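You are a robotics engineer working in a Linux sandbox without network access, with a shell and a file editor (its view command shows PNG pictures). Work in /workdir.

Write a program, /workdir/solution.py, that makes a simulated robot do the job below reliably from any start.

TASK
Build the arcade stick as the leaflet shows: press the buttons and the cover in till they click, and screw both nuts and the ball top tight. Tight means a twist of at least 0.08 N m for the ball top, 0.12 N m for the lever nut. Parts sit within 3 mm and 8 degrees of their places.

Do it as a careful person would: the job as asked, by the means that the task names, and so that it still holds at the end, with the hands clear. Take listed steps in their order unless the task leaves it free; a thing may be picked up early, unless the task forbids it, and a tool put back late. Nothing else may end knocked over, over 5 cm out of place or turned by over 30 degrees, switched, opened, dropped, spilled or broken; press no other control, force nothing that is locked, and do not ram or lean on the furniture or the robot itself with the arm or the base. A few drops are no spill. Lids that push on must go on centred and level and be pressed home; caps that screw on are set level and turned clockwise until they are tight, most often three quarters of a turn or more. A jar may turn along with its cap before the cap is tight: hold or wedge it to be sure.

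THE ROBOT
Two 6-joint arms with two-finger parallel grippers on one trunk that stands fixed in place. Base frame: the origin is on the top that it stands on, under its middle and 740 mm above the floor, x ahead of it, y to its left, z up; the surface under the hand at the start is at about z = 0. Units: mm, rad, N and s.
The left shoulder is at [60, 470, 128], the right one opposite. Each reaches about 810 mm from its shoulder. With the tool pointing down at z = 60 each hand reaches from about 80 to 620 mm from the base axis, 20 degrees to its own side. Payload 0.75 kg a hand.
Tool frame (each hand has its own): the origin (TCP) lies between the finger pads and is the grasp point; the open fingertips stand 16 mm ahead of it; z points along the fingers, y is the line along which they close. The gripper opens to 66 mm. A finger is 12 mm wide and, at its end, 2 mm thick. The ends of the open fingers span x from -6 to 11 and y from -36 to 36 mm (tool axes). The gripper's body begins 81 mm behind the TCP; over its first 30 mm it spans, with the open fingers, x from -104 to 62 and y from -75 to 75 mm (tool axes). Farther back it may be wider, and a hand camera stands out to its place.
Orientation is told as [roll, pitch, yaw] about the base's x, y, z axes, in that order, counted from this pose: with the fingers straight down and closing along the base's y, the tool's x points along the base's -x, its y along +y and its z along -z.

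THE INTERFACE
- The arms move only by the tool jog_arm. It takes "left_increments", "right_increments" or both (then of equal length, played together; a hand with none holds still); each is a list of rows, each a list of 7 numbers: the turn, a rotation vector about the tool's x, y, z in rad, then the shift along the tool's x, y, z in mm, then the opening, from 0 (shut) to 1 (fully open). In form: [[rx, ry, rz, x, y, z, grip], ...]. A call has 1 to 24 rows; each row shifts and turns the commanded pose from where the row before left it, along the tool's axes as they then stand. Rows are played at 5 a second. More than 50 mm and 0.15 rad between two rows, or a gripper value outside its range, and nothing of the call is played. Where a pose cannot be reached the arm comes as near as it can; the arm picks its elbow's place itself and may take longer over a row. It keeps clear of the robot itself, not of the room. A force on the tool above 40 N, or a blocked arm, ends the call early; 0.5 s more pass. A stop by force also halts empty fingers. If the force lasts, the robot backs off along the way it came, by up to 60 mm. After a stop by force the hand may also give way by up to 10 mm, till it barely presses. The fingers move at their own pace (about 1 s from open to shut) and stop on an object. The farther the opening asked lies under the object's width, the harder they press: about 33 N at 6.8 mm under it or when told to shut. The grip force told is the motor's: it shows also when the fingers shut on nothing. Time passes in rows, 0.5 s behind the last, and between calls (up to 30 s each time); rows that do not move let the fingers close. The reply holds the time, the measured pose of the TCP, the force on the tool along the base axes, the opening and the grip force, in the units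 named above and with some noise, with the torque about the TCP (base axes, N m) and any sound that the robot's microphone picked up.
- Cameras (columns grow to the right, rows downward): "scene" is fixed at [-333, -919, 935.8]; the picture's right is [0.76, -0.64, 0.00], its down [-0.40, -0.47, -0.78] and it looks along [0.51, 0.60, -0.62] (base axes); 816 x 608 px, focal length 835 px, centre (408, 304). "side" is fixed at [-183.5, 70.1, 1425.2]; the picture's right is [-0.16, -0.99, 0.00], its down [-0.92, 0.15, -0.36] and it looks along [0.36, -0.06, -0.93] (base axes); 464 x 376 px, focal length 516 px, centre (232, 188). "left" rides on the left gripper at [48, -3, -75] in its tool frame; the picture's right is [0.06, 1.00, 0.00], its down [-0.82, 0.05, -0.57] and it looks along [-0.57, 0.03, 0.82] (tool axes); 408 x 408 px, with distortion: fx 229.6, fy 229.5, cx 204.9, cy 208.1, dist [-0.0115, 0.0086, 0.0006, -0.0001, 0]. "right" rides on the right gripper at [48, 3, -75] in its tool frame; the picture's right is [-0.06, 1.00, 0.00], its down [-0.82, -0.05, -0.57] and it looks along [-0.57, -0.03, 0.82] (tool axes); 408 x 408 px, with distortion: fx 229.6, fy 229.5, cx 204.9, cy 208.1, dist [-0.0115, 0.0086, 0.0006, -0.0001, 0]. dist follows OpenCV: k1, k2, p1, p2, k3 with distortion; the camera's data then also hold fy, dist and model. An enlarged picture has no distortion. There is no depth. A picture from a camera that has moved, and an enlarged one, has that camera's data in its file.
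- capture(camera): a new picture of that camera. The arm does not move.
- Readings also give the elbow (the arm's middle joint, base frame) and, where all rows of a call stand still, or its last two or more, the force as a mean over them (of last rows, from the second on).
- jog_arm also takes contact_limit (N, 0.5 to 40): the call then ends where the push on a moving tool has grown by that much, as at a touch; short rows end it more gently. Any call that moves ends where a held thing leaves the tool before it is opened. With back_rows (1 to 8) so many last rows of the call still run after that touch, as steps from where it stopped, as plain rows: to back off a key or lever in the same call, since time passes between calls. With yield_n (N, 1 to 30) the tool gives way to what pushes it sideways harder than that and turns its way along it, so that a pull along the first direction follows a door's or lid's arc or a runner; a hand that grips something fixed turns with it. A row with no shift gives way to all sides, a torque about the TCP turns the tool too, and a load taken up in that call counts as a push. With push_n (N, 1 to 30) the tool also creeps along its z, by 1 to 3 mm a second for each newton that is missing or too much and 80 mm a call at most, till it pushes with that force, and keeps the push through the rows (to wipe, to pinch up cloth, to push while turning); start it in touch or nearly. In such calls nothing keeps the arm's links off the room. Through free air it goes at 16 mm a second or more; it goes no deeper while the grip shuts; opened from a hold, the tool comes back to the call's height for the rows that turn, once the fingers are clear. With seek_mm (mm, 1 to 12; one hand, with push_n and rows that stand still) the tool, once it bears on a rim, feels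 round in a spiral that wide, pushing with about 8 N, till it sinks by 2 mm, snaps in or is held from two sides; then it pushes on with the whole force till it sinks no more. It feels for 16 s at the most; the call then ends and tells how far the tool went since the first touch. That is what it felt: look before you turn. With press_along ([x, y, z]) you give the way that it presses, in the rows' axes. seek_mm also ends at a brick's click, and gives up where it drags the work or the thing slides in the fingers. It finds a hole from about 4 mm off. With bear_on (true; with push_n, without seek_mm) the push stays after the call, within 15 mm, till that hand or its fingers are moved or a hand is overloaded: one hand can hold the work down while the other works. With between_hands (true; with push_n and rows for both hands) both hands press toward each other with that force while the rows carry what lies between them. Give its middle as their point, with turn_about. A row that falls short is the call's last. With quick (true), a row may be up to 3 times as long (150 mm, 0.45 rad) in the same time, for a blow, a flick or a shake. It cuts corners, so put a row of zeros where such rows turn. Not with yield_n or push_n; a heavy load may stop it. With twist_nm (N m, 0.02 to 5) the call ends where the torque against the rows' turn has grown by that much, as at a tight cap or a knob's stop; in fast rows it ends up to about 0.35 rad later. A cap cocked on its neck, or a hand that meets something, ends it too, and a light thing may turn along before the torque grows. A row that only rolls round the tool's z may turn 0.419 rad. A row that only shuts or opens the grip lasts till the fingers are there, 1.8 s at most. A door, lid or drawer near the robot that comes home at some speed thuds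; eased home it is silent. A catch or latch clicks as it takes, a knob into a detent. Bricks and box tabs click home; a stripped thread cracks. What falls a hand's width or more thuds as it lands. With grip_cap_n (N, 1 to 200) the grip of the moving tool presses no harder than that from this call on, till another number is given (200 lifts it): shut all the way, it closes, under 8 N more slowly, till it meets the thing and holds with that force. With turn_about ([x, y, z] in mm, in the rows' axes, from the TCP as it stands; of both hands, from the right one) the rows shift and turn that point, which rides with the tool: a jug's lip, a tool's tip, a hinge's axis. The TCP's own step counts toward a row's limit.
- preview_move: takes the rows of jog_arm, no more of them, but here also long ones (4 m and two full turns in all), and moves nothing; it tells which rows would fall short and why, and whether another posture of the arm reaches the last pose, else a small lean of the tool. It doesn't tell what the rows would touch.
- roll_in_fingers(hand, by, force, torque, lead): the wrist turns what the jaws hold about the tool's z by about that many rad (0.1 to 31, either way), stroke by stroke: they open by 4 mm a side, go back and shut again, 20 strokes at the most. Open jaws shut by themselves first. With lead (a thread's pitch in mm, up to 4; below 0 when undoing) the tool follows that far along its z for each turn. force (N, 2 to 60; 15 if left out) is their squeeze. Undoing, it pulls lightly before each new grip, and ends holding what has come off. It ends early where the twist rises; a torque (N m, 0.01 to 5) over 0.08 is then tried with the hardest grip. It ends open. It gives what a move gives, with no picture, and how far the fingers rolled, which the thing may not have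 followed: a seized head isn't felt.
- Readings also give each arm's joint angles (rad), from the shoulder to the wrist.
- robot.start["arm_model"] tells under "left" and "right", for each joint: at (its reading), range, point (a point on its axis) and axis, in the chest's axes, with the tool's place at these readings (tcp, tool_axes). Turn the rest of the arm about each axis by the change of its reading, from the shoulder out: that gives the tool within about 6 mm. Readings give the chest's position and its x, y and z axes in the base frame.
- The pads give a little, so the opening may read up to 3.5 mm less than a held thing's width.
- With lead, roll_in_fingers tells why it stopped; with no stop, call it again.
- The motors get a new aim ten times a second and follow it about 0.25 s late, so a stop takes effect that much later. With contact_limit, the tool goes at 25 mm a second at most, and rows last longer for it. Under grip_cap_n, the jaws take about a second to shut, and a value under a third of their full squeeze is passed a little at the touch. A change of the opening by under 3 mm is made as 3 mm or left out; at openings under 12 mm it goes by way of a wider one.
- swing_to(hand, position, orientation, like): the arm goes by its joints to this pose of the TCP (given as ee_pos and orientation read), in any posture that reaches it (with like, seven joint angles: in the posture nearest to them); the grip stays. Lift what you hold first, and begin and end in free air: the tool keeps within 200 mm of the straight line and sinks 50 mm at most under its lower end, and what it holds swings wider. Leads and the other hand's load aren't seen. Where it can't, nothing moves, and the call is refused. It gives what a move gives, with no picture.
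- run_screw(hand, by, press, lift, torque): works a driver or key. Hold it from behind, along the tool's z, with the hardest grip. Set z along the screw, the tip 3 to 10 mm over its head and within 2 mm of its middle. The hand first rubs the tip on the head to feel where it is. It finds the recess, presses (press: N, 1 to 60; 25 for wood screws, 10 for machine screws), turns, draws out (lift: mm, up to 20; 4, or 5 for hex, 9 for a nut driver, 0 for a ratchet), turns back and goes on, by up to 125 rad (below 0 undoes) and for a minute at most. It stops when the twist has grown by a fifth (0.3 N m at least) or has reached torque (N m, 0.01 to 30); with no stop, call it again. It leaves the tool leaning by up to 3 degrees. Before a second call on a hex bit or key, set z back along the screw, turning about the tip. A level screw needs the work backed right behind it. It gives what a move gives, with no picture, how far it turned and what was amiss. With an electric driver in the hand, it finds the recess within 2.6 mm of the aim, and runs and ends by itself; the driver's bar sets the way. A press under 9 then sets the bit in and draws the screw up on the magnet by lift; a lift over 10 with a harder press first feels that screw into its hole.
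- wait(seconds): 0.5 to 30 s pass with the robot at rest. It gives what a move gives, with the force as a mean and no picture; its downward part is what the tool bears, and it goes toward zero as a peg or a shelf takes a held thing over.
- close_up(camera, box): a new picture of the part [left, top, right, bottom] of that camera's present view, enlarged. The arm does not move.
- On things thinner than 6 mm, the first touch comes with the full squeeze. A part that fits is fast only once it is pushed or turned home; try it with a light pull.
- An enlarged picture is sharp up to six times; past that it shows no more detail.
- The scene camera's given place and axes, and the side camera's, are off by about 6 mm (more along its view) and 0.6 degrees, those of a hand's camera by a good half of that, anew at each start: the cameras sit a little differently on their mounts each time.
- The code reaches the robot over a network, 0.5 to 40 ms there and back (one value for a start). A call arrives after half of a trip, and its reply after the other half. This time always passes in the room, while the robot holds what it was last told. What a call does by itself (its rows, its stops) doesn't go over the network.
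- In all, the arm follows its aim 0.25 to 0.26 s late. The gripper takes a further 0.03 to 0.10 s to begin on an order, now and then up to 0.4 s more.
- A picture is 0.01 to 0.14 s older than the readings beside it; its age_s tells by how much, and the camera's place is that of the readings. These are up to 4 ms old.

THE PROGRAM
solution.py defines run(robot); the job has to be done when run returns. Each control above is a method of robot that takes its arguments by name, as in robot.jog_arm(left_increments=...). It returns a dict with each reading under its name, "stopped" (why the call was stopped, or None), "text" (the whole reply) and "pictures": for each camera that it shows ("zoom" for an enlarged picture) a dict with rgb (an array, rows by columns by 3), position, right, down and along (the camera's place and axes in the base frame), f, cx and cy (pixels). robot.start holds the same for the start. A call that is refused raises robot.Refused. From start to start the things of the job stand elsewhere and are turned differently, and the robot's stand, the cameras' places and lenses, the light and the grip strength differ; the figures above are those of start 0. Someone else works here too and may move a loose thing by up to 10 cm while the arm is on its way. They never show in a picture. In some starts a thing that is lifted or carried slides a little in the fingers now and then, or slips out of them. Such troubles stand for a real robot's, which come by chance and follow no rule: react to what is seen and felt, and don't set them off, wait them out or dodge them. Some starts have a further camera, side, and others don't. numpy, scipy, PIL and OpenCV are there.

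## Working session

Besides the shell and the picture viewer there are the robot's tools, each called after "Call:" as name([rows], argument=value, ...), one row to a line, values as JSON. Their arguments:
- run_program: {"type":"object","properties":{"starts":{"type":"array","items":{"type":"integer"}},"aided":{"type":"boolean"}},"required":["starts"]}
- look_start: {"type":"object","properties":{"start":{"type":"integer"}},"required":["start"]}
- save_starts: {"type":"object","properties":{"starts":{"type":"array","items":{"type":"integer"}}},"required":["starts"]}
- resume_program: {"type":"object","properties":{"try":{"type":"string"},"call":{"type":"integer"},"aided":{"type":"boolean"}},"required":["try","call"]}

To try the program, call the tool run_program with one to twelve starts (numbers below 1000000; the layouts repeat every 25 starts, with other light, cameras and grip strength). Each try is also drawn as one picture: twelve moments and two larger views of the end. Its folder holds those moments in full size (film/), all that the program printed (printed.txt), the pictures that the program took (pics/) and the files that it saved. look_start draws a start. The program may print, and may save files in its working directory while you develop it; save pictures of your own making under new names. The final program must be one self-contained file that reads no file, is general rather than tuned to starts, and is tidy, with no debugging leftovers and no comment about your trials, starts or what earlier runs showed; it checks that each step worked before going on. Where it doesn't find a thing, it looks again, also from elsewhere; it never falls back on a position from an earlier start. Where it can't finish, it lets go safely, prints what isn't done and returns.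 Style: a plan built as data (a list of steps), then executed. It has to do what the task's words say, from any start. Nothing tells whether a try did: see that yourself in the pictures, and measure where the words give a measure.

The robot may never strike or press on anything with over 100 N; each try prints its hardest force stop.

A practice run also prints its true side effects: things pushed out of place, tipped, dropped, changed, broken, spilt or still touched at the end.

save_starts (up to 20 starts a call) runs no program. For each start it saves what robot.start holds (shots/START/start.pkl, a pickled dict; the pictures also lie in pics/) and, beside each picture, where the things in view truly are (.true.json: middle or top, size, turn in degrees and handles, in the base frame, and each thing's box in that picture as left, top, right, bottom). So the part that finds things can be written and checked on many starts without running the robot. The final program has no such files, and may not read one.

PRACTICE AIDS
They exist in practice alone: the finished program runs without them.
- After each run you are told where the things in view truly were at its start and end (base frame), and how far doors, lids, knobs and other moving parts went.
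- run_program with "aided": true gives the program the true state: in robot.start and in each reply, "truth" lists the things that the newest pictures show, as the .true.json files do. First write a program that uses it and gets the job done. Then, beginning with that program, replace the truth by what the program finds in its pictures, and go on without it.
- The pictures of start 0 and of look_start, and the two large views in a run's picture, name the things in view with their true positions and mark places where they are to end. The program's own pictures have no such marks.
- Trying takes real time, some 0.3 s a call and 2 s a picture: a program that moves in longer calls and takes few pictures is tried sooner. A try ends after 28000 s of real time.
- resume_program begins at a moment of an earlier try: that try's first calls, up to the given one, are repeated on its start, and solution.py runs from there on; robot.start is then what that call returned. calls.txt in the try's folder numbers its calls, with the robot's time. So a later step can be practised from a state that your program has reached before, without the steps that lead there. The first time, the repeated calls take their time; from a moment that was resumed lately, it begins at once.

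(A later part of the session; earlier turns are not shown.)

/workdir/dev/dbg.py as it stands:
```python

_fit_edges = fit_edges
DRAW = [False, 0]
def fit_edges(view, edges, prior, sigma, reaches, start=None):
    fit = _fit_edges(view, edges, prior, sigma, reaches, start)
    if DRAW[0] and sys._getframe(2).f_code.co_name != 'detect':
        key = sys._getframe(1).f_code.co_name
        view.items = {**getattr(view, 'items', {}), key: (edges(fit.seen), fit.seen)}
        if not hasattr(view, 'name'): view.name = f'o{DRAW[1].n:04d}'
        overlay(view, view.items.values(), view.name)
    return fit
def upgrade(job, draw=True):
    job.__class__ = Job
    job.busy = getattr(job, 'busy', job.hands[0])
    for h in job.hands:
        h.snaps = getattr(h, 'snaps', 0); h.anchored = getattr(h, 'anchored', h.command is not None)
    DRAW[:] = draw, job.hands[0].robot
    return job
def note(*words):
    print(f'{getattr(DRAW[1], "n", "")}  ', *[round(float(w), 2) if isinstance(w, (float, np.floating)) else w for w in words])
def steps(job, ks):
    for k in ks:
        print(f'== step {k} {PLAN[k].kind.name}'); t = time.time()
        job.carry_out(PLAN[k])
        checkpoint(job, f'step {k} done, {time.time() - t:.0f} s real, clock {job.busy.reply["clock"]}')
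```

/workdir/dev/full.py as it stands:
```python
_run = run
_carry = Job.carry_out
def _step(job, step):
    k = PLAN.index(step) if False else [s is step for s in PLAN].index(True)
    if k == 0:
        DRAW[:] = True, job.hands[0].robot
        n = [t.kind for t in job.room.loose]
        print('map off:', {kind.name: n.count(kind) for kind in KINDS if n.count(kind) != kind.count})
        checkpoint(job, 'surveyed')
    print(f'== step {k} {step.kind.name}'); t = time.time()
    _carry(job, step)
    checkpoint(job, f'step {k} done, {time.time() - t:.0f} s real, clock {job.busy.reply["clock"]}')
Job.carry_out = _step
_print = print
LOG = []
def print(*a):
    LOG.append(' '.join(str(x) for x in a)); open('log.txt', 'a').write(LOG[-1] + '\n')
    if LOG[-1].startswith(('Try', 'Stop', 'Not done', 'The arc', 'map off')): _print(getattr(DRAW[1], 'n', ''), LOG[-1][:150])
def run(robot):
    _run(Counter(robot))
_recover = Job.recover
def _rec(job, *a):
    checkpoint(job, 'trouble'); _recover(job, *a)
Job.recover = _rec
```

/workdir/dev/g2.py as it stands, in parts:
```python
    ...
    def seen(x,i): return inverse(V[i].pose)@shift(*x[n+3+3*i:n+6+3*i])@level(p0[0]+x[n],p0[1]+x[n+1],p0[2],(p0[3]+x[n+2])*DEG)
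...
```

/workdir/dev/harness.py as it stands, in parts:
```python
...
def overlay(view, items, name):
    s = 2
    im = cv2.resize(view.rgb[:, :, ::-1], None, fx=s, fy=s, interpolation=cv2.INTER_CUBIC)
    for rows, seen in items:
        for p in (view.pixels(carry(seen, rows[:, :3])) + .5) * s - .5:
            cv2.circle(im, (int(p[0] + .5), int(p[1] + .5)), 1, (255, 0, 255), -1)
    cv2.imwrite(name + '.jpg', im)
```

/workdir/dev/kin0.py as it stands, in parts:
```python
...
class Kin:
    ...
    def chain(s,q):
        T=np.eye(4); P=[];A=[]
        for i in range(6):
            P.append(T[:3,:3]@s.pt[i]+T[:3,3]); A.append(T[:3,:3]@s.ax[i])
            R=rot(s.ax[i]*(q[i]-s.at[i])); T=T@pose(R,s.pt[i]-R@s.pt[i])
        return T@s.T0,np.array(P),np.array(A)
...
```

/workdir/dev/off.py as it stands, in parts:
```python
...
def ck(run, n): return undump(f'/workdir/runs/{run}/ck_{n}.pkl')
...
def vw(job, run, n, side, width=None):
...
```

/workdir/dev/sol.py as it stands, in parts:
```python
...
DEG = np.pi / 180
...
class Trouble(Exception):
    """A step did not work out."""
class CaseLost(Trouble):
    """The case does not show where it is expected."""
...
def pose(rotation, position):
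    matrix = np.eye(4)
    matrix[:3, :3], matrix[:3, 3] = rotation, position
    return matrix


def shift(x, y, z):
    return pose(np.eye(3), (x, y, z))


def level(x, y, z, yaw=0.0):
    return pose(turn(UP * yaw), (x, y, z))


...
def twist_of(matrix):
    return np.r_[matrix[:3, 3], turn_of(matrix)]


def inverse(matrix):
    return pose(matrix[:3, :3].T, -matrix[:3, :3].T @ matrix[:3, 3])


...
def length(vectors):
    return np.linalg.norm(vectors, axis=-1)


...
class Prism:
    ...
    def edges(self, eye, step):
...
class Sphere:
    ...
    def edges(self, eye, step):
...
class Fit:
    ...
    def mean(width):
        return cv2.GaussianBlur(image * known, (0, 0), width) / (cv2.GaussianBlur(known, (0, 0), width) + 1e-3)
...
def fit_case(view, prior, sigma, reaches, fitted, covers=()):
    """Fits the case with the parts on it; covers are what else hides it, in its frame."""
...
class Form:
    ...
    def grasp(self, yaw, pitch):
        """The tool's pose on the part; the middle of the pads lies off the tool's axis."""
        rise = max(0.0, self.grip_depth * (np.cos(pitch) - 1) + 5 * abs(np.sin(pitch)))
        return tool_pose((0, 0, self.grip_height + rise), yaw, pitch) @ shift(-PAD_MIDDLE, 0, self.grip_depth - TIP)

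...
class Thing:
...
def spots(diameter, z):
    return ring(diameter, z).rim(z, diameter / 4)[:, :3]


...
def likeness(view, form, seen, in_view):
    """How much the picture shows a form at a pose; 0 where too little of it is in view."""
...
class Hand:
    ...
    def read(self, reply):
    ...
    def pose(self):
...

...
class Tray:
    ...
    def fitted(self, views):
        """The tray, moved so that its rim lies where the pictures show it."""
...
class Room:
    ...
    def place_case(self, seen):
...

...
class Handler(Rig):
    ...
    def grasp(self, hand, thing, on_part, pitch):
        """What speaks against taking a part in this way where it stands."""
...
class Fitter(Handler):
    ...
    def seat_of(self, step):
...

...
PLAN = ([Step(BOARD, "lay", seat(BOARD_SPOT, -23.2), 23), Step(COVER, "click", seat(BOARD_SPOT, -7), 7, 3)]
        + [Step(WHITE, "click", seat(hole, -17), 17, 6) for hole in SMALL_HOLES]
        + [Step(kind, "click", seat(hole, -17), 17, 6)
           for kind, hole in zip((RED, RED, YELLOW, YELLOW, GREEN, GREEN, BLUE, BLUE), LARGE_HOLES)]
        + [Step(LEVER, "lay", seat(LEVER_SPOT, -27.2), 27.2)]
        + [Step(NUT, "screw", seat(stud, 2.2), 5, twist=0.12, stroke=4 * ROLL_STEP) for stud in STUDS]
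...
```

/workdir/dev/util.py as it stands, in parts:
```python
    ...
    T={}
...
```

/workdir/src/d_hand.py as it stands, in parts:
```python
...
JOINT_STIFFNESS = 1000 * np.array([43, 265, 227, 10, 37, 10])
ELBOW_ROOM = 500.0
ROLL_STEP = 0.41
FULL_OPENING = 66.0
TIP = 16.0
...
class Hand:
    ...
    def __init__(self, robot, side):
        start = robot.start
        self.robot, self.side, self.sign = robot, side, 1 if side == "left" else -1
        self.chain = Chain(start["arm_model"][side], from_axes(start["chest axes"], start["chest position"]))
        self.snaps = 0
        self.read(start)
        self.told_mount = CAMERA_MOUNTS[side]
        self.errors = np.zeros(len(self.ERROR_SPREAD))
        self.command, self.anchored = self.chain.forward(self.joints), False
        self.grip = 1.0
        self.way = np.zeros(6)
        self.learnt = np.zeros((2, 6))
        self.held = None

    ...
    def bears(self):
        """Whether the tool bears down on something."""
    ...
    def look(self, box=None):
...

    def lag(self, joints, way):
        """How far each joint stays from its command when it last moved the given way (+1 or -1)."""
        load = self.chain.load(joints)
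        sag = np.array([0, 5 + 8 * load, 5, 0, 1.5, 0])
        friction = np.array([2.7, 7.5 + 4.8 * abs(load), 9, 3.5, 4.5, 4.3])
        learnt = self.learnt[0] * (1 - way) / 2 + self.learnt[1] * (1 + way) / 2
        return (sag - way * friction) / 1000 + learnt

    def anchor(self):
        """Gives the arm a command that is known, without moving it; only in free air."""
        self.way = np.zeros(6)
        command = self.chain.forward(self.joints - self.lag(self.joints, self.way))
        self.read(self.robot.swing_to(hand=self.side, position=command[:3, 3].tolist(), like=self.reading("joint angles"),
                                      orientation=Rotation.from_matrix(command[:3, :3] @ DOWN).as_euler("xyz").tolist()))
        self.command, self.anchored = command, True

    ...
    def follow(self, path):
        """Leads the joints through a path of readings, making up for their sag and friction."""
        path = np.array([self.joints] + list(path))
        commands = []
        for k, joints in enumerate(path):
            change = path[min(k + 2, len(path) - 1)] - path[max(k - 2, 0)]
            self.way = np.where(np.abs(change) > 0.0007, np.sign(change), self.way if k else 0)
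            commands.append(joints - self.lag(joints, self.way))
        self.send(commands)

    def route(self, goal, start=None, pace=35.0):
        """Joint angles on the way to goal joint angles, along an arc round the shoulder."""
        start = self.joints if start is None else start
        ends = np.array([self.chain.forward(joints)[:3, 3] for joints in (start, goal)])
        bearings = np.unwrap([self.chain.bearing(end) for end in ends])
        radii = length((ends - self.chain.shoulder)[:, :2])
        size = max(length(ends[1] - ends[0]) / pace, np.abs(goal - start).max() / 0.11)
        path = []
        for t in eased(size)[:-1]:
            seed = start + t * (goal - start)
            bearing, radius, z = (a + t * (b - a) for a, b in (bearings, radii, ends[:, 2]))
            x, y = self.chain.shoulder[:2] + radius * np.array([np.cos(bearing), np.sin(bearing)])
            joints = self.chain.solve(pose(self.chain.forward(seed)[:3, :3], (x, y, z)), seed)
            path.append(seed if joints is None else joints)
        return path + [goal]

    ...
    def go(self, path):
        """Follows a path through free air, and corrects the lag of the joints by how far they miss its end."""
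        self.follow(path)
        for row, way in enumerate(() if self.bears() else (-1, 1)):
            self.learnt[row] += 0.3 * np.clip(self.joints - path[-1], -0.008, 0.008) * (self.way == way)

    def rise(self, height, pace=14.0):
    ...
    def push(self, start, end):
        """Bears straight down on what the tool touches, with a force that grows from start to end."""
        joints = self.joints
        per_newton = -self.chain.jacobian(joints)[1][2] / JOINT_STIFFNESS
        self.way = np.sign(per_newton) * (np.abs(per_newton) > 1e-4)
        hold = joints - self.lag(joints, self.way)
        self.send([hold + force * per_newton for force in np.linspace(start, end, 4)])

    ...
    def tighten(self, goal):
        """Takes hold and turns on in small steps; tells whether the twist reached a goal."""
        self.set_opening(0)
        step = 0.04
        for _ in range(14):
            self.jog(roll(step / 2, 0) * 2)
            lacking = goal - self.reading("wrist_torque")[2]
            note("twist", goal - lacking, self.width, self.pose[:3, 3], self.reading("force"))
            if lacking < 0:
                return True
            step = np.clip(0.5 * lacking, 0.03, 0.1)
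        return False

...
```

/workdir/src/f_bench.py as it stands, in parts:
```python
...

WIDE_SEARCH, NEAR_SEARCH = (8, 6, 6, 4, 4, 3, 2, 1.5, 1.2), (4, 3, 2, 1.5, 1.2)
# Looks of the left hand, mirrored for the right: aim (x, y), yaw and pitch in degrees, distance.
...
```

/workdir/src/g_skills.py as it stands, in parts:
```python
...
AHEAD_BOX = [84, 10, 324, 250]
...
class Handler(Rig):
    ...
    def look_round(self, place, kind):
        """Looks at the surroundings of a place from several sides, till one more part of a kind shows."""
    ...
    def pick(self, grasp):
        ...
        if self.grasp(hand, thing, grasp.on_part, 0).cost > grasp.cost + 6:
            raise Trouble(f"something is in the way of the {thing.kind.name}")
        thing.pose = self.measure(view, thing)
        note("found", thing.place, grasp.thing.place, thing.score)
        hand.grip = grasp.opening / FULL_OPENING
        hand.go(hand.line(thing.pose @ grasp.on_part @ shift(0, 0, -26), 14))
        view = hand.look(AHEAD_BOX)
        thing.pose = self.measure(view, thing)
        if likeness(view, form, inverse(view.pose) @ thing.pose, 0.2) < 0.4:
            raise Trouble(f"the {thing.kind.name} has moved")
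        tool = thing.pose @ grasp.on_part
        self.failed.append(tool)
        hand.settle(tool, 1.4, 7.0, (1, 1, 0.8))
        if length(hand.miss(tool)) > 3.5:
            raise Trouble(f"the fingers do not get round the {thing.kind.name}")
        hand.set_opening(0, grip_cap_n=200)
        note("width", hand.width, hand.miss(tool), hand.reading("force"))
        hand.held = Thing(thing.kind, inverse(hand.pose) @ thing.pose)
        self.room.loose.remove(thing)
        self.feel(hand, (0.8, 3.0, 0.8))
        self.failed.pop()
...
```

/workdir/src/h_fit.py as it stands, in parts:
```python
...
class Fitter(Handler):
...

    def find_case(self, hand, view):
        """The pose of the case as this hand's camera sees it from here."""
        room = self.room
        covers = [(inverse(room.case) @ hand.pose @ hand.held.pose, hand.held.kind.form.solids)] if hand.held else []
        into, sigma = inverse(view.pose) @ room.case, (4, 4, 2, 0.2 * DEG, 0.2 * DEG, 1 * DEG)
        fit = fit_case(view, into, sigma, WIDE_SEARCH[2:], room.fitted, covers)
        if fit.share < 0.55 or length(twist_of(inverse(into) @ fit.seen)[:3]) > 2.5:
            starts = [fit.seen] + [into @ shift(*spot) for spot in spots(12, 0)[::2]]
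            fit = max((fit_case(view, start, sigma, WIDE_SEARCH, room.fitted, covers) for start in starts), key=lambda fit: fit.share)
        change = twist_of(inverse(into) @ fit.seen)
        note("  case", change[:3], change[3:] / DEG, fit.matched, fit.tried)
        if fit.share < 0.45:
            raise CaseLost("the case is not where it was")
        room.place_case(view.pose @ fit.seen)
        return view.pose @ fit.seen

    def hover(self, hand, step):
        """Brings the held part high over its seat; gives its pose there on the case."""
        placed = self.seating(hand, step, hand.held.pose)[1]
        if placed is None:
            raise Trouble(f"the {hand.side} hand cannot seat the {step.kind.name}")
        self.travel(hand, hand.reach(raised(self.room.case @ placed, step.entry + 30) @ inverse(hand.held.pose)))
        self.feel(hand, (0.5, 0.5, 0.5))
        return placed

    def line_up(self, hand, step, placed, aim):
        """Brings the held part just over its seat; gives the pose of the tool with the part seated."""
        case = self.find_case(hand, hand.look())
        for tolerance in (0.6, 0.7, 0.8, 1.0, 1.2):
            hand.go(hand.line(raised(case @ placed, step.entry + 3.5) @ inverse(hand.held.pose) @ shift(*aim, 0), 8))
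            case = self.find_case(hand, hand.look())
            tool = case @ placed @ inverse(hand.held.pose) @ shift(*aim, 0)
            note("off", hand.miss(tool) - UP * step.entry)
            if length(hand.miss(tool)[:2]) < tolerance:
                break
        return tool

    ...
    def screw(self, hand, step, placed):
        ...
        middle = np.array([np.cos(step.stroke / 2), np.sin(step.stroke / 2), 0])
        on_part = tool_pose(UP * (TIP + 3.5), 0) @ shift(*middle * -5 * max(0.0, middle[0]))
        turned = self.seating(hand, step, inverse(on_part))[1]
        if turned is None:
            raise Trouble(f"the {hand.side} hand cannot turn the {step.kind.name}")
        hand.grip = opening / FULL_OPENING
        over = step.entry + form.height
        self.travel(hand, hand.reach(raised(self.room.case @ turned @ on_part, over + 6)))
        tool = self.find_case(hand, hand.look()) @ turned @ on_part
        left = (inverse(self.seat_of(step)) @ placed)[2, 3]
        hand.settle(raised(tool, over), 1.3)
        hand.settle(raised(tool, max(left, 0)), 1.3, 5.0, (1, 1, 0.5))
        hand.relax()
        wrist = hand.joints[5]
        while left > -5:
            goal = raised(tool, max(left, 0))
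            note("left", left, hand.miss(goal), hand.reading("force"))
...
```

View /workdir/v/m.jpg

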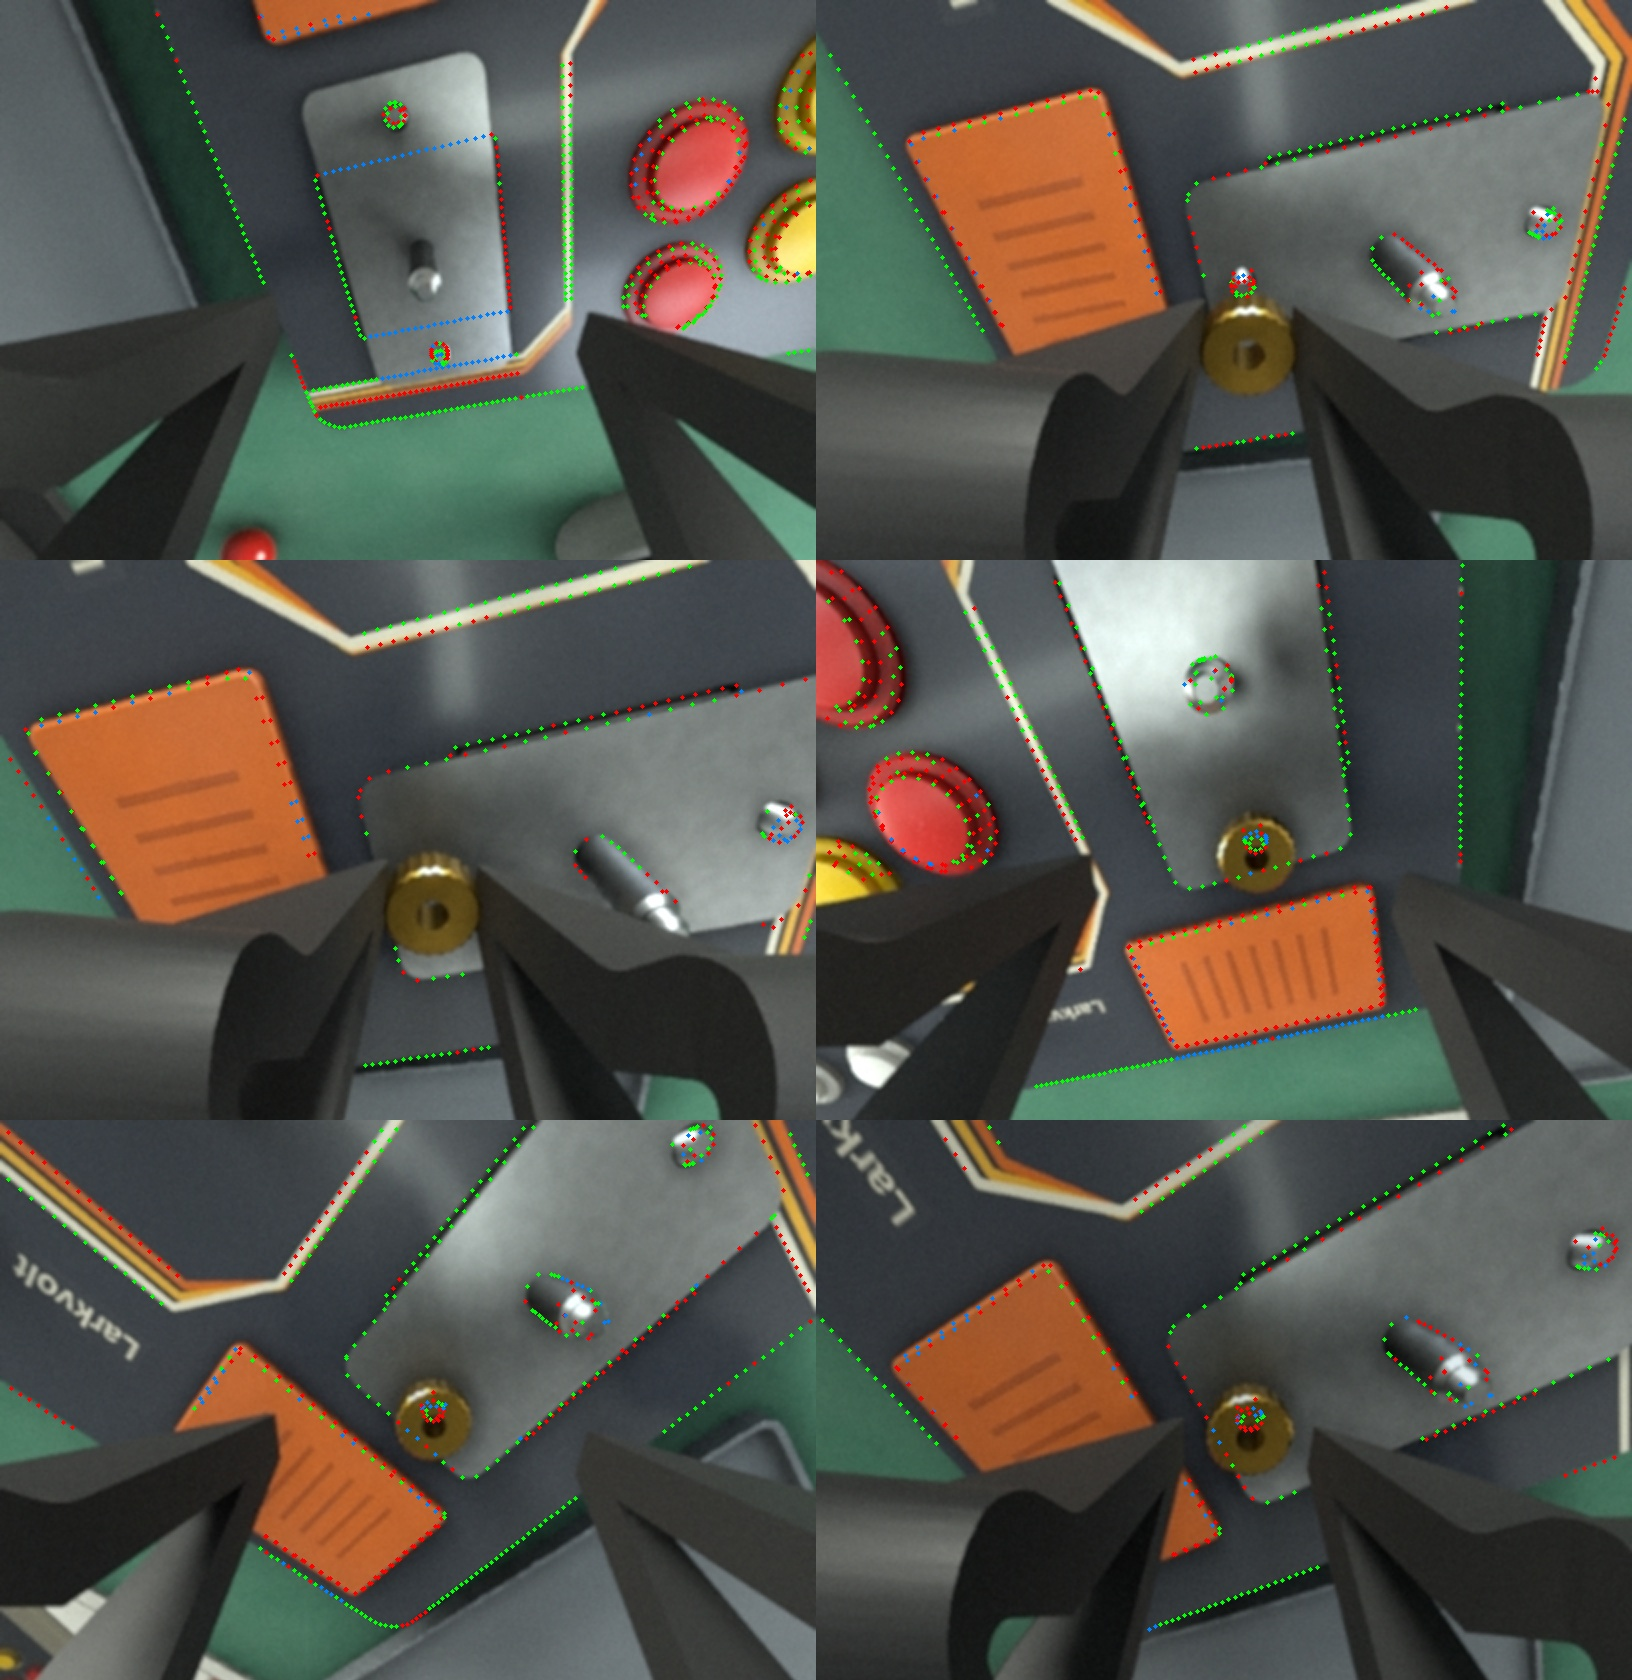

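```bash
cd /workdir; cat > dev/q7.py <<'E'
exec(open('/workdir/dev/off.py').read())
import re
rng=np.random.default_rng(0)
for run in sys.argv[1:]:
    cks=sorted(int(f.split('_')[-1][:-4]) for f in glob.glob(f'runs/{run}/ck_*.pkl'))
    calls={int(l.split('] ',1)[1].split()[0]):l for l in open(f'runs/{run}/trace.txt')}
    R=[]
    for l in open(f'runs/{run}/log.txt'):
        m=re.match(r'== step (\d+)',l)
        if m: k=int(m[1])
        m=re.match(r'(\d+)\s+case',l)
        if not m or rng.random()>(.15 if k<13 else .6): continue
        n=int(m[1]); job=ck(run,min([c for c in cks if c>=n],default=cks[-1])); room=job.room; room.fitted=room.fitted[:k]
        side='right' in calls[n]; v=vw(job,run,n,side); into=inverse(v.pose)@room.case; sg=(4, 4, 2, 0.2 * DEG, 0.2 * DEG, 1 * DEG)
        h=job.hands[side]; f=PLAN[k].kind.form
        covers=[(inverse(room.case)@h.pose@inverse(f.grasp(0 if k else 90*DEG,0)),f.solids)] if abs(h.width-f.grip_width)<3.5 else [(job.seat_of(PLAN[k]),f.solids)]
        row=[k]
        for re_ in ((6,4,4,3,2,1.5,1.2),(6,4,4,3,2.4,2,2),(6,4,4,3,3,3,3)):
            g=fit_case(v,into,sg,re_,room.fitted,covers)
            bad=[fit_case(v,into@level(*p,rng.normal()*.05),sg,re_,room.fitted,covers) for p in spots(30,0)[::3]]
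            row+=[g.share,max([b.share for b in bad if length(b.seen[:3,3]-g.seen[:3,3])>4],default=0)]
        R.append(row)
    R=np.array(R); print(run)
    for name,m in (('early',R[:,0]<13),('late',R[:,0]>=13)): print(name,'min good',R[m,1::2].min(0),'med',np.median(R[m,1::2],0),'max bad',R[m,2::2].max(0),'med',np.median(R[m,2::2],0))
E
(python3 dev/q7.py 035_start60 > v/a.txt & python3 dev/q7.py 035_start65 034_start2 > v/b.txt; wait); cat v/a.txt v/b.txt; awk '/^\[/{sub(/^\[[^]]*\] /,"")} $1>=604 && $1<=632' runs/035_start60/trace.txt | cut -c1-110; grep -h " off " runs/035_start6?/log.txt | tr -d '[]' | awk '{n++; a+=$3*$3+$4*$4} END{print n, sqrt(a/n)}'
```

```text
035_start60
early min good [0.52 0.71 0.79] med [0.6  0.79 0.85] max bad [0.26 0.49 0.51] med [0.18 0.23 0.29]
late min good [0.4  0.55 0.57] med [0.46 0.58 0.7 ] max bad [0.35 0.35 0.42] med [0.19 0.27 0.35]
035_start65
early min good [0.58 0.75 0.8 ] med [0.64 0.81 0.87] max bad [0.31 0.36 0.51] med [0.21 0.28 0.33]
late min good [0.47 0.54 0.57] med [0.57 0.72 0.77] max bad [0.31 0.44 0.54] med [0.25 0.31 0.41]
034_start2
early min good [0.56 0.74 0.81] med [0.62 0.78 0.83] max bad [0.24 0.44 0.36] med [0.16 0.22 0.27]
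late min good [0.52 0.61 0.67] med [0.57 0.68 0.74] max bad [0.33 0.61 0.45] med [0.24 0.32 0.37]
604 jog_arm left rows=24 p=[291.0, 149.3, 122.2] F=[-1.8, 3.1, -1.2] w=18.6 g=32.9 stop=None ["left joints all
605 jog_arm left rows=11 p=[261.5, 120.5, 107.3] F=[-0.6, 1.1, -0.3] w=18.6 g=32.6 stop=None ["left joints all
606 close_up {'camera': 'left', 'box': [84, 10, 324, 250]}
607 capture {'camera': 'left'}
608 jog_arm left rows=6 p=[261.3, 118.7, 82.1] F=[1.4, 0.0, 1.2] w=18.6 g=33.8 stop=None ["left joints allow a
609 capture {'camera': 'left'}
610 jog_arm left rows=6 p=[261.4, 117.7, 83.8] F=[-1.2, 1.2, -1.6] w=18.6 g=33.1 stop=None ["left joints allow
611 capture {'camera': 'left'}
612 jog_arm left rows=6 p=[261.3, 120.8, 81.8] F=[1.0, -1.4, -0.1] w=18.6 g=33.1 stop=None ["left joints allow
613 capture {'camera': 'left'}
614 jog_arm left rows=7 p=[258.7, 120.9, 130.5] F=[-0.8, -0.2, -2.9] w=18.6 g=33.1 stop=None ["left joints all
615 jog_arm left rows=15 p=[251.3, 58.3, 263.9] F=[-2.6, 5.7, -4.3] w=18.6 g=33.2 stop=None ["left joints allo
616 capture {'camera': 'left'}
617 jog_arm left rows=11 p=[251.3, 58.8, 262.2] F=[-3.0, 5.1, -3.4] w=18.6 g=32.8 stop=None ["left joints allo
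618 capture {'camera': 'left'}
619 jog_arm left rows=18 p=[251.3, 56.9, 263.2] F=[-2.1, 3.9, -1.2] w=18.6 g=32.8 stop=None ["left joints allo
620 capture {'camera': 'left'}
621 jog_arm left rows=10 p=[260.6, 118.5, 111.2] F=[3.6, -4.7, -0.3] w=18.6 g=33.2 stop=None ["left joints all
622 close_up {'camera': 'left', 'box': [84, 10, 324, 250]}
623 capture {'camera': 'left'}
624 jog_arm left rows=7 p=[262.1, 120.0, 82.1] F=[-0.5, -0.1, 1.3] w=18.6 g=33.1 stop=None ["left joints allow
625 capture {'camera': 'left'}
626 jog_arm left rows=6 p=[263.3, 117.9, 85.2] F=[0.2, -0.2, -3.2] w=18.6 g=32.5 stop=None ["left joints allow
627 capture {'camera': 'left'}
628 jog_arm left rows=6 p=[262.4, 118.3, 83.6] F=[2.2, -4.1, -0.6] w=18.6 g=33.1 stop=None ["left joints allow
629 capture {'camera': 'left'}
630 jog_arm left rows=6 p=[261.5, 120.0, 82.2] F=[0.6, -3.4, -1.7] w=18.6 g=33.6 stop=None ["left joints allow
631 capture {'camera': 'left'}
632 jog_arm left rows=7 p=[260.1, 119.3, 129.0] F=[0.2, -0.3, -3.2] w=18.6 g=33.4 stop=None ["left joints allo
142 1.31631
```

```bash
cd /workdir; cat > dev/sum.py <<'E'
import sys,re,numpy as np
for run in sys.argv[1:]:
    T=open(f'/workdir/runs/{run}/log.txt').read(); out=[]
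    for part in T.split('== step ')[1:]:
        L=part.split('\n'); k=L[0].split()[0]
        g=re.findall(r'grasp (\w)\w+ \[.*?\] (\S+) \S+ (\S+) (\w+)',part)
        offs=len(re.findall(r' off ',part)); hov=len(re.findall(r' held ',part))-len(re.findall(r' width ',part))
        push=re.findall(r'push (\d+)',part); tw=re.findall(r'twist (\S+)',part)
        s=f"{k}:"+','.join(f"{a}{float(c):.0f}"+(f"p{float(p):.0f}" if float(p) else '')+('' if d=='True' else 'R') for a,c,p,d in g)+f" o{offs}"+(f" H{hov}" if hov>1 else '')+(f" f{push[-1]}" if push else '')+(f" t{'/'.join(tw[-2:])}" if tw else '')
        out.append(s)
    print(run,' | '.join(out))
    for l in re.findall(r'(?:Trying again: |Stopped: |Not done: ).*(?:\n\[ck \d+)?',T): print('    ',l.replace('\n',' ')[:170])
E
python3 dev/sum.py 035_start60 035_start65; grep -h -E " off |== step" runs/035_start60/log.txt | tr -d '[]' | awk '/==/{printf "\n%s: ", $3; next}{printf "(%.1f %.1f %.1f) ", $3,$4,$5}' | cut -c1-200;  grep -h -E " off |== step" runs/035_start65/log.txt | tr -d '[]' | awk '/==/{printf "\n%s: ", $3; next}{printf "(%.1f %.1f %.1f) ", $3,$4,$5}' | cut -c1-200
```

```text
035_start60 0:l2 o3 | 1:l1 o4 f15 | 2:r1 o3 f15 | 3:r5p12 o5 f21 | 4:r8p22 o3 H2 f15 | 5:r1 o7 H3 f15 | 6:r1 o12 H4 f21 | 7:r1 o5 f15 | 8:r5p12 o4 f15 | 9:r1 o4 f9 | 10:r1 o1 f21 | 11:r1 o2 | 12:r1 o4 f15 | 13:l1 o5 | 14:l1 o7 H4
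     Trying again: the case is not where it was [ck 613
     Trying again: the case is not where it was [ck 631
     Trying again: the case is not where it was [ck 641
     Trying again: the case is not where it was [ck 662
     Trying again: the case is not where it was [ck 674
     Trying again: the case is not where it was [ck 687
     Trying again: the case is not where it was [ck 700
     Trying again: the case is not where it was [ck 710
     Stopped: the nut could not be fitted
     Not done: nut, nut, sleeve, dust disc, ball top
035_start65 0:l1 o3 | 1:l1 o3 f9 | 2:r1 o4 f9 | 3:r1 o12 H3 f15 | 4:r4p12 o4 f15 | 5:r1,r1,r1 o5 f21 | 6:r2 o4 f15 | 7:r1 o3 f15 | 8:r1 o3 f9 | 9:r1 o1 f9 | 10:r1 o5 f15 | 11:r1 o5 H2 f15 | 12:r1 o2 | 13:l4p12 o5 | 14:l1 o5 t0.28 | 15:l1 o1 t0.22/0.28 | 16:l2 o4 | 17:l2 o2 | 18:l5p12 o2 t0.17/0.53
     Trying again: the red button has moved [ck 266
     Trying again: the red button is no longer where it was [ck 271

0: (-0.8 -0.2 2.5) (-0.4 -0.7 2.6) (-0.5 -0.5 2.5) 
1: (-0.5 -1.3 1.6) (-0.1 -2.0 2.6) (0.8 0.3 3.4) (0.9 0.3 3.5) 
2: (-0.9 -0.4 5.9) (-1.1 -0.4 2.9) (-0.3 0.2 3.4) 
3: (-0.9 0.3 4.0) (-0.9 -0.0 2.0) (-0.9 -0.3 2.9) (1.6 1.0 4.1) (-2.1 -1.9 1.6) 
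4: (0.5 -0.2 5.1) (1.1 0.6 4.8) (0.5 -0.2 4.3) 
5: (-0.8 0.2 3.9) (-0.3 -0.8 4.0) (-1.0 -0.8 2.2) (-0.8 -0.1 5.3) (0.1 1.1 5.6) (-0.3 -0.1 5.6) (0.1 -0.1 5.7) 
6: (-0.7 -0.1 2.6) (0.1 0.9 4.4) (-0.6 -1.9 2.4) (-0.0 2.4 6.1) (-0.7 -0.9 2.4) (0.1 1.1 3.4) (-0.6 -1.1 2.1) (0.4 0.4 5.9) (-0.5 1.2 6.2) (-0.3 -0.2 2.2) (-0.2 1.0 6.0) (-0.1 0.3 4.0) 
7: (-0.8 1.6 5.8) (-1.6 -0.4 2.7) (-1.6 1.0 6.4) (-0.9 -0.6 3.2) (1.0 2.6 4.8) 
8: (-0.1 -1.2 4.8) (-2.6 -0.6 3.6) (-0.4 -0.7 3.7) (-0.3 0.0 4.4) 
9: (-0.5 -0.4 5.5) (-0.5 -0.6 2.9) (1.0 2.5 5.9) (-0.6 -0.1 3.6) 
10: (-0.3 0.3 2.1) 
11: (-0.9 -0.3 4.7) (0.6 0.2 3.1) 
12: (0.9 0.3 5.5) (0.7 -0.1 4.3) (0.8 -0.3 3.9) (0.8 -0.6 4.0) 
13: (0.0 0.6 1.9) (0.8 -1.0 1.7) (0.7 -1.3 2.2) (1.3 -0.1 3.2) (-0.5 1.2 2.0) 
14: (-0.8 -1.5 2.3) (-1.2 -2.4 3.8) (-0.8 0.0 2.2) (0.4 -2.5 4.6) (-0.6 -2.2 3.1) (-0.2 -2.5 0.5) (-0.0 -0.0 -0.8) 

0: (1.0 -0.0 2.7) (0.4 0.7 1.8) (0.0 0.1 2.5) 
1: (0.1 1.6 2.5) (0.8 -0.7 3.0) (-0.3 -0.1 2.8) 
2: (0.4 0.4 1.9) (0.4 1.9 1.9) (-0.4 -2.2 3.0) (0.1 -0.1 3.5) 
3: (0.0 0.8 3.5) (0.3 -0.9 2.5) (1.3 0.5 4.7) (-1.0 -0.1 2.5) (-0.4 0.7 4.1) (1.3 1.2 4.5) (0.8 0.7 4.1) (0.6 0.5 3.9) (0.5 0.6 4.0) (0.6 0.9 3.9) (1.5 0.9 3.3) (0.1 0.0 3.6) 
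4: (0.2 1.1 3.5) (0.5 0.5 3.4) (0.8 0.6 3.6) (-0.6 -0.8 3.5) 
5: (1.1 0.8 3.1) (1.4 0.3 2.2) (1.5 -0.4 1.8) (2.0 0.6 5.0) (1.1 -0.1 4.8) 
6: (1.2 0.8 2.7) (0.9 -1.0 3.7) (0.7 -0.8 4.2) (1.0 -0.1 4.2) 
7: (0.7 0.8 3.8) (0.7 1.0 4.6) (-0.0 -0.6 2.4) 
8: (0.9 0.0 3.4) (0.8 -0.1 2.9) (-0.2 0.1 4.5) 
9: (0.1 0.1 3.5) 
10: (1.4 2.6 1.2) (2.1 2.9 1.6) (-1.2 -0.8 1.8) (1.3 0.4 4.3) (0.5 -0.1 3.1) 
11: (0.9 0.5 3.5) (0.5 1.2 4.1) (1.3 -0.4 1.3) (0.1 0.0 2.6) (0.1 0.1 3.4) 
12: (0.7 -0.9 3.2) (0.1 -0.4 3.1) 
13: (0.5 1.4 1.6) (0.1 -2.0 3.8) (0.5 1.7 0.9) (-0.8 -0.7 3.5) (0.6 1.8 1.5) 
14: (-1.4 0.5 2.0) (1.2 -0.4 4.7) (0.8 -1.1 4.8) (-0.7 1.6 1.5) (-0.2 -0.2 4.1) 
15: (-0.3 0.4 3.2) 
16: (-0.0 0.7 3.9) (1.1 -1.5 6.9) (0.8 0.2 2.9) (0.4 0.0 5.7) 
17: (-0.4 -0.8 4.4) (-0.3 -0.0 4.0) 
18: (0.4 0.9 3.8) (0.0 0.3 3.0) 
```

```bash
cd /workdir; awk '/== step 18/,0' runs/035_start65/log.txt | cut -c1-130 | tail -42;  awk '/^\[/{sub(/^\[[^]]*\] /,"")} $1>=804' runs/035_start65/trace.txt | cut -c1-260; grep -h -o "heard[^']*" runs/03[45]*/trace.txt | sort | uniq -c
```

```text
772     in hand [ 0.19 -0.27  1.12] [ 0. -0. -0.] 90 106 w 32.3
772   held [ 0.57  0.07 24.41]
773     case [ 0.34 -0.38 -0.47] [ 0.01 -0.12 -0.05] 403 721
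775     case [-0.12  0.07 -0.62] [ 0.04 -0.03  0.04] 320 540
775   off [0.41 0.86 3.83]
777     case [-0.07 -0.04 -0.25] [ 0.03 -0.05 -0.04] 319 533
777   off [0.02 0.28 2.99]
778   touch [-0.68  0.26  8.88] [-1.3, 5.6, 16.2]
780   turned [-0.79 -0.09  4.37] [0.0, -4.3, 3.1]
781   pulled [-0.49 -0.09  0.1 ] [-0.2, -0.3, -15.7]
786     case [0.17 0.26 0.06] [ 0.06 -0.01  0.36] 605 1099
787   seated [-1.54 -0.24  4.21 -0.   -0.    0.  ] 144 156 True
790     case [-0.68  0.13 -0.51] [ 0.22  0.   -0.11] 359 704
794   left 7.33 [ 0.77  0.74 -0.31] [0.1, -0.2, -0.5]
795         4.1 [-1.26 -0.36 -0.9 ] [1.5, -5.2, -0.9] 0.04 32.2
796   left 6.68 [-0.94  0.64 -0.18] [-0.3, -1.5, 0.3]
797         4.1 [-1.36 -0.16 -0.47] [-1.6, 3.1, -1.6] 0.01 32.8
798   left 6.02 [-0.44 -0.06  0.58] [-0.9, 1.5, -1.5]
799         4.1 [-0.35  0.73  0.07] [-1.0, 1.1, -0.4] 0.01 32.8
800   left 5.37 [-0.14  0.24  1.24] [-0.5, 0.1, -0.4]
801         4.1 [-0.05  0.83  0.72] [-1.2, 3.3, -1.8] 0.01 32.3
802   left 4.72 [ 0.57 -0.26  2.01] [0.8, 0.2, 0.0]
803         4.1 [0.66 1.33 1.09] [0.7, 0.9, 0.3] -0.02 32.8
804   left 4.07 [0.57 0.14 1.77] [0.2, -1.1, 0.8]
805         4.1 [0.26 1.23 1.24] [-0.8, 1.1, 0.6] -0.01 33.5
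806   left 3.41 [ 0.46 -0.17  2.32] [0.7, -0.2, 0.5]
807         4.1 [0.56 1.33 1.8 ] [0.5, 2.2, 1.8] 0.02 33.5
808   left 2.76 [ 0.76 -0.47  2.31] [1.5, -2.8, 1.4]
810         None [-1.43  1.54  1.92] [-2.0, 3.7, -15.4] -0.08 33.5
813   twist 0.09 33.5 [255.27  74.6  108.75] [-0.2, -0.7, -1.4]
814   twist 0.08 33.5 [255.16  74.6  108.65] [1.0, -0.6, -1.9]
815   twist 0.07 33.5 [255.16  74.6  108.65] [0.7, -0.6, -1.6]
816   twist 0.11 33.5 [255.17  74.6  108.65] [-0.5, 0.9, -0.4]
817   twist 0.16 33.5 [255.16  74.6  108.65] [-1.9, 3.4, -5.2]
818   twist 0.2 33.5 [255.27  74.6  108.64] [-2.3, 4.7, -6.3]
819   twist 0.19 33.5 [255.27  74.7  108.65] [-0.4, 0.1, -2.6]
820   twist 0.16 33.5 [255.27  74.7  108.64] [0.1, -1.3, 0.0]
821   twist 0.17 33.5 [255.27  74.7  108.65] [-0.6, 0.8, -3.5]
822   twist 0.17 33.5 [255.27  74.7  108.65] [0.1, 0.0, -2.3]
823   twist 0.53 33.5 [255.28  74.71 108.64] [-0.8, -0.4, -1.0]
[ck 825] step 18 done, 252 s real, clock 1374.6
The arcade stick is built.
804 jog_arm left rows=11 p=[256.3, 79.9, 107.2] F=[0.2, -1.1, 0.8] w=42.7 g=0.0 stop=None ["left joints allow a turn about the tool's z of: [5.585, -0.349]"]
805 jog_arm left rows=12 p=[256.0, 81.0, 106.7] F=[-0.8, 1.1, 0.6] w=33.5 g=28.6 stop=None ["left joints allow a turn about the tool's z of: [1.571, -4.363]"]
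806 jog_arm left rows=11 p=[256.2, 79.6, 107.1] F=[0.7, -0.2, 0.5] w=43.5 g=0.1 stop=None ["left joints allow a turn about the tool's z of: [5.585, -0.349]"]
807 jog_arm left rows=12 p=[256.3, 81.1, 106.6] F=[0.5, 2.2, 1.8] w=33.5 g=29.3 stop=None ["left joints allow a turn about the tool's z of: [1.571, -4.363]"]
808 jog_arm left rows=11 p=[256.5, 79.3, 106.4] F=[1.5, -2.8, 1.4] w=43.4 g=0.1 stop=None ["left joints allow a turn about the tool's z of: [5.585, -0.349]"]
809 jog_arm left rows=12 p=[255.0, 80.8, 105.7] F=[-1.2, -0.6, -0.9] w=33.5 g=28.5 stop=stopped in row 10 (left hand): the torque grew by the amount asked; the commanded pose is now the measured one ["left joints allow a turn about the tool's z of: [3.142, -2.
810 jog_arm left rows=1 p=[254.3, 81.3, 106.1] F=[-2.0, 3.7, -15.4] w=33.5 g=29.4 stop=None ["left joints allow a turn about the tool's z of: [3.142, -2.793]"]
811 jog_arm left rows=8 p=[254.8, 80.9, 107.0] F=[-0.3, 0.2, -1.9] w=43.5 g=0.1 stop=None ["left joints allow a turn about the tool's z of: [5.76, -0.349]"]
812 jog_arm left rows=1 p=[254.7, 80.8, 107.2] F=[-1.3, 0.0, -0.5] w=33.5 g=29.1 stop=None ["left joints allow a turn about the tool's z of: [5.76, -0.349]"]
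813 jog_arm left rows=2 p=[254.7, 80.8, 107.2] F=[-0.2, -0.7, -1.4] w=33.5 g=29.2 stop=None ["left joints allow a turn about the tool's z of: [5.585, -0.349]"]
814 jog_arm left rows=2 p=[254.6, 80.8, 107.1] F=[1.0, -0.6, -1.9] w=33.5 g=28.6 stop=None ["left joints allow a turn about the tool's z of: [5.585, -0.349]"]
815 jog_arm left rows=2 p=[254.6, 80.8, 107.1] F=[0.7, -0.6, -1.6] w=33.5 g=28.8 stop=None ["left joints allow a turn about the tool's z of: [5.585, -0.524]"]
816 jog_arm left rows=2 p=[254.6, 80.8, 107.1] F=[-0.5, 0.9, -0.4] w=33.5 g=29.0 stop=None ["left joints allow a turn about the tool's z of: [5.411, -0.524]"]
817 jog_arm left rows=2 p=[254.6, 80.8, 107.1] F=[-1.9, 3.4, -5.2] w=33.5 g=29.0 stop=None ["left joints allow a turn about the tool's z of: [5.411, -0.524]"]
818 jog_arm left rows=2 p=[254.7, 80.8, 107.1] F=[-2.3, 4.7, -6.3] w=33.5 g=28.8 stop=None ["left joints allow a turn about the tool's z of: [5.411, -0.524]"]
819 jog_arm left rows=2 p=[254.7, 80.9, 107.1] F=[-0.4, 0.1, -2.6] w=33.5 g=28.8 stop=None ["left joints allow a turn about the tool's z of: [5.411, -0.698]"]
820 jog_arm left rows=2 p=[254.7, 80.9, 107.1] F=[0.1, -1.3, 0.0] w=33.5 g=28.6 stop=None ["left joints allow a turn about the tool's z of: [5.411, -0.698]"]
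821 jog_arm left rows=2 p=[254.7, 80.9, 107.1] F=[-0.6, 0.8, -3.5] w=33.5 g=28.8 stop=None ["left joints allow a turn about the tool's z of: [5.236, -0.698]"]
822 jog_arm left rows=2 p=[254.7, 80.9, 107.1] F=[0.1, 0.0, -2.3] w=33.5 g=29.1 stop=None ["left joints allow a turn about the tool's z of: [5.236, -0.698]"]
823 jog_arm left rows=2 p=[254.7, 80.9, 107.1] F=[-0.8, -0.4, -1.0] w=33.5 g=29.0 stop=None ["left joints allow a turn about the tool's z of: [5.236, -0.698]"]
824 jog_arm left rows=2 p=[255.2, 80.9, 107.5] F=[0.6, -0.3, -1.9] w=43.4 g=0.0 stop=None ["left joints allow a turn about the tool's z of: [5.236, -0.698]"]
825 jog_arm left rows=11 p=[255.6, 79.9, 167.8] F=[-0.4, 0.3, -3.4] w=43.4 g=0.1 stop=None ["left joints allow a turn about the tool's z of: [5.236, -0.698]"]
826 swing_to left rows=0 p=[255.3, 79.7, 168.2] F=[-0.1, -2.3, -0.1] w=43.4 g=0.0 stop=None []
827 jog_arm left rows=22 p=[325.4, 400.5, 239.8] F=[4.6, -2.1, 2.5] w=43.4 g=0.1 stop=None ["left joints allow a turn about the tool's z of: [3.316, -2.618]"]
     36 heard: snap
```

```bash
cd /workdir; cat > dev/ed.py <<'E'
def sub(p,a,b):
    p='/workdir/src/'+p; s=open(p).read(); assert s.count(a)>=1,(p,a); open(p,'w').write(s.replace(a,b))
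def between(p,a,b,new):
    p='/workdir/src/'+p; s=open(p).read(); i=s.index(a); j=s.index(b,i) if b else len(s); open(p,'w').write(s[:i]+new+s[j:])
E
python3 - <<'E'
exec(open('/workdir/dev/ed.py').read())
between('h_fit.py',"    def find_case(","    def hover(",'''    def find_case(self, hand, view, seated=None):
        """The pose of the case as this hand's camera sees it; a part that is held, or just seated, hides some of it."""
        room = self.room
        covers = [] if seated is None else [(seated.pose, seated.kind.form.solids)]
        covers += [(inverse(room.case) @ hand.pose @ hand.held.pose, hand.held.kind.form.solids)] if hand.held else []
        into, sigma = inverse(view.pose) @ room.case, (4, 4, 2, 0.2 * DEG, 0.2 * DEG, 1 * DEG)
        fit = fit_case(view, into, sigma, CLOSE_SEARCH[2:], room.fitted, covers)
        if fit.share < 0.6 or length((fit.seen - into)[:3, 3]) > 2.5:
            starts = [fit.seen] + [into @ shift(*spot) for spot in spots(12, 0)[::2]]
            fit = max((fit_case(view, start, sigma, CLOSE_SEARCH, room.fitted, covers) for start in starts), key=lambda fit: fit.share)
        change = twist_of(inverse(into) @ fit.seen)
        note("  case", change[:3], change[3:] / DEG, fit.matched, fit.tried)
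        if fit.share < (0.4 if length((fit.seen - into)[:3, 3]) < 5 else 0.55):
            raise CaseLost("the case is not where it was")
        room.place_case(view.pose @ fit.seen)
        return view.pose @ fit.seen

''')
sub('f_bench.py',"WIDE_SEARCH, NEAR_SEARCH = (8, 6, 6, 4, 4, 3, 2, 1.5, 1.2), (4, 3, 2, 1.5, 1.2)","WIDE_SEARCH, CLOSE_SEARCH = (8, 6, 6, 4, 4, 3, 2, 1.5, 1.2), (8, 6, 6, 4, 4, 3, 2.4, 2, 2)")
sub('h_fit.py','''        case = self.find_case(hand, hand.look())
        view = hand.look(AHEAD_BOX)''','''        case = self.find_case(hand, hand.look(), Thing(step.kind, placed))
        view = hand.look(AHEAD_BOX)''')
sub('h_fit.py',"tool = self.find_case(hand, hand.look()) @ turned @ on_part","tool = self.find_case(hand, hand.look(), Thing(step.kind, placed)) @ turned @ on_part")
# lag learning per size of move
between('d_hand.py',"    def lag(self","    def anchor(",'''    def lag(self, joints, way):
        """How far each joint stays from its command; way is +-2 after a long move, +-1 after a short one, else 0."""
        load = self.chain.load(joints)
        sag = np.array([0, 5 + 8 * load, 5, 0, 1.5, 0])
        friction = np.array([2.7, 7.5 + 4.8 * abs(load), 9, 3.5, 4.5, 4.3])
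        learnt = np.where(way, self.learnt[way, range(6)], self.learnt[[-2, 2]].mean(0))
        return (sag - np.sign(way) * friction) / 1000 + learnt

''')
sub('d_hand.py',"self.way = np.zeros(6)","self.way = np.zeros(6, int)")
sub('d_hand.py',"self.learnt = np.zeros((2, 6))","self.learnt = np.zeros((5, 6))")
sub('d_hand.py',"            self.way = np.where(np.abs(change) > 0.0007, np.sign(change), self.way if k else 0)\n",
 "            self.way = np.where(np.abs(change) > 0.0007, np.where(change > 0, size, -size), self.way if k else 0)\n")
sub('d_hand.py',"        commands = []\n        for k, joints in enumerate(path):","        commands, size = [], 1 + (np.ptp(path, axis=0) > SHORT_MOVE)\n        for k, joints in enumerate(path):")
sub('d_hand.py','''        for row, way in enumerate(() if self.bears() else (-1, 1)):
            self.learnt[row] += 0.3 * np.clip(self.joints - path[-1], -0.008, 0.008) * (self.way == way)
''','''        if not self.bears():
            self.learnt[self.way, range(6)] += 0.3 * np.clip(self.joints - path[-1], -0.008, 0.008)
            note("lag", self.side, self.way, 1000 * (self.joints - path[-1]), 1000 * (path[-1] - start), 1000 * self.learnt[self.way, range(6)])
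''')
sub('d_hand.py','''        self.follow(path)
        if not self.bears''','''        start = self.joints
        self.follow(path)
        if not self.bears''')
sub('d_hand.py',"self.way = np.sign(per_newton) * (np.abs(per_newton) > 1e-4)","self.way = np.where(per_newton > 0, 2, -2) * (np.abs(per_newton) > 1e-4)")
sub('d_hand.py',"ELBOW_ROOM = 500.0\n","ELBOW_ROOM = 500.0\nSHORT_MOVE = 0.012\n")
sub('d_hand.py',"for _ in range(14):","for _ in range(24):")
sub('d_hand.py',"step = np.clip(0.5 * lacking, 0.03, 0.1)","step = np.clip(0.4 * lacking, 0.02, 0.1)")
sub('g_skills.py','''        if likeness(view, form, inverse(view.pose) @ thing.pose, 0.2) < 0.4:
            raise Trouble(f"the {thing.kind.name} has moved")
''','''        if likeness(view, form, inverse(view.pose) @ thing.pose, 0.2) < 0.4:
            self.room.loose.remove(thing)
            self.look_round(thing.place, thing.kind)
            raise Trouble(f"the {thing.kind.name} has moved")
''')
E
python3 - <<'E'
p='/workdir/dev/dbg.py'; s=open(p).read()
s=s.replace('''def note(*words):
''','''def note(*words):
    if words[0] == 'lag': return open('lag.txt', 'a').write(' '.join(str(w) for w in (getattr(DRAW[1], "n", ""), *words)) + '\\n')
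''')
a=s.index('_fit_edges = '); b=s.index('def upgrade')
s=s[:a]+'''_fit_edges = fit_edges
DRAW = [False, 0]
PENDING = {}
def fit_edges(view, edges, prior, sigma, reaches, start=None):
    fit = _fit_edges(view, edges, prior, sigma, reaches, start)
    if DRAW[0] and sys._getframe(2).f_code.co_name not in ('detect', 'find_fallen'):
        if not hasattr(view, 'name'): view.name = f'o{DRAW[1].n:04d}'
        if fit.share > getattr(view, 'best', -1):
            view.best = fit.share; PENDING[view.name] = view, [(edges(fit.seen), fit.seen)]
    return fit
def flush():
    for name, (view, items) in PENDING.items(): overlay(view, items, name)
    PENDING.clear()
_checkpoint = checkpoint
def checkpoint(job, label=''):
    flush(); _checkpoint(job, label)
'''+s[b:]
s=s.replace("h.anchored = getattr(h, 'anchored', h.command is not None)","h.anchored = getattr(h, 'anchored', h.command is not None)\n        if len(h.learnt) == 2: h.learnt = h.learnt[[0, 1, 1, 0, 0]]; h.way = h.way.astype(int)")
open(p,'w').write(s)
E
grep -n "NEAR_SEARCH" src/*.py; dev/build.sh dev/harness.py dev/dbg.py dev/full.py
```

```text
2010 solution.py
```

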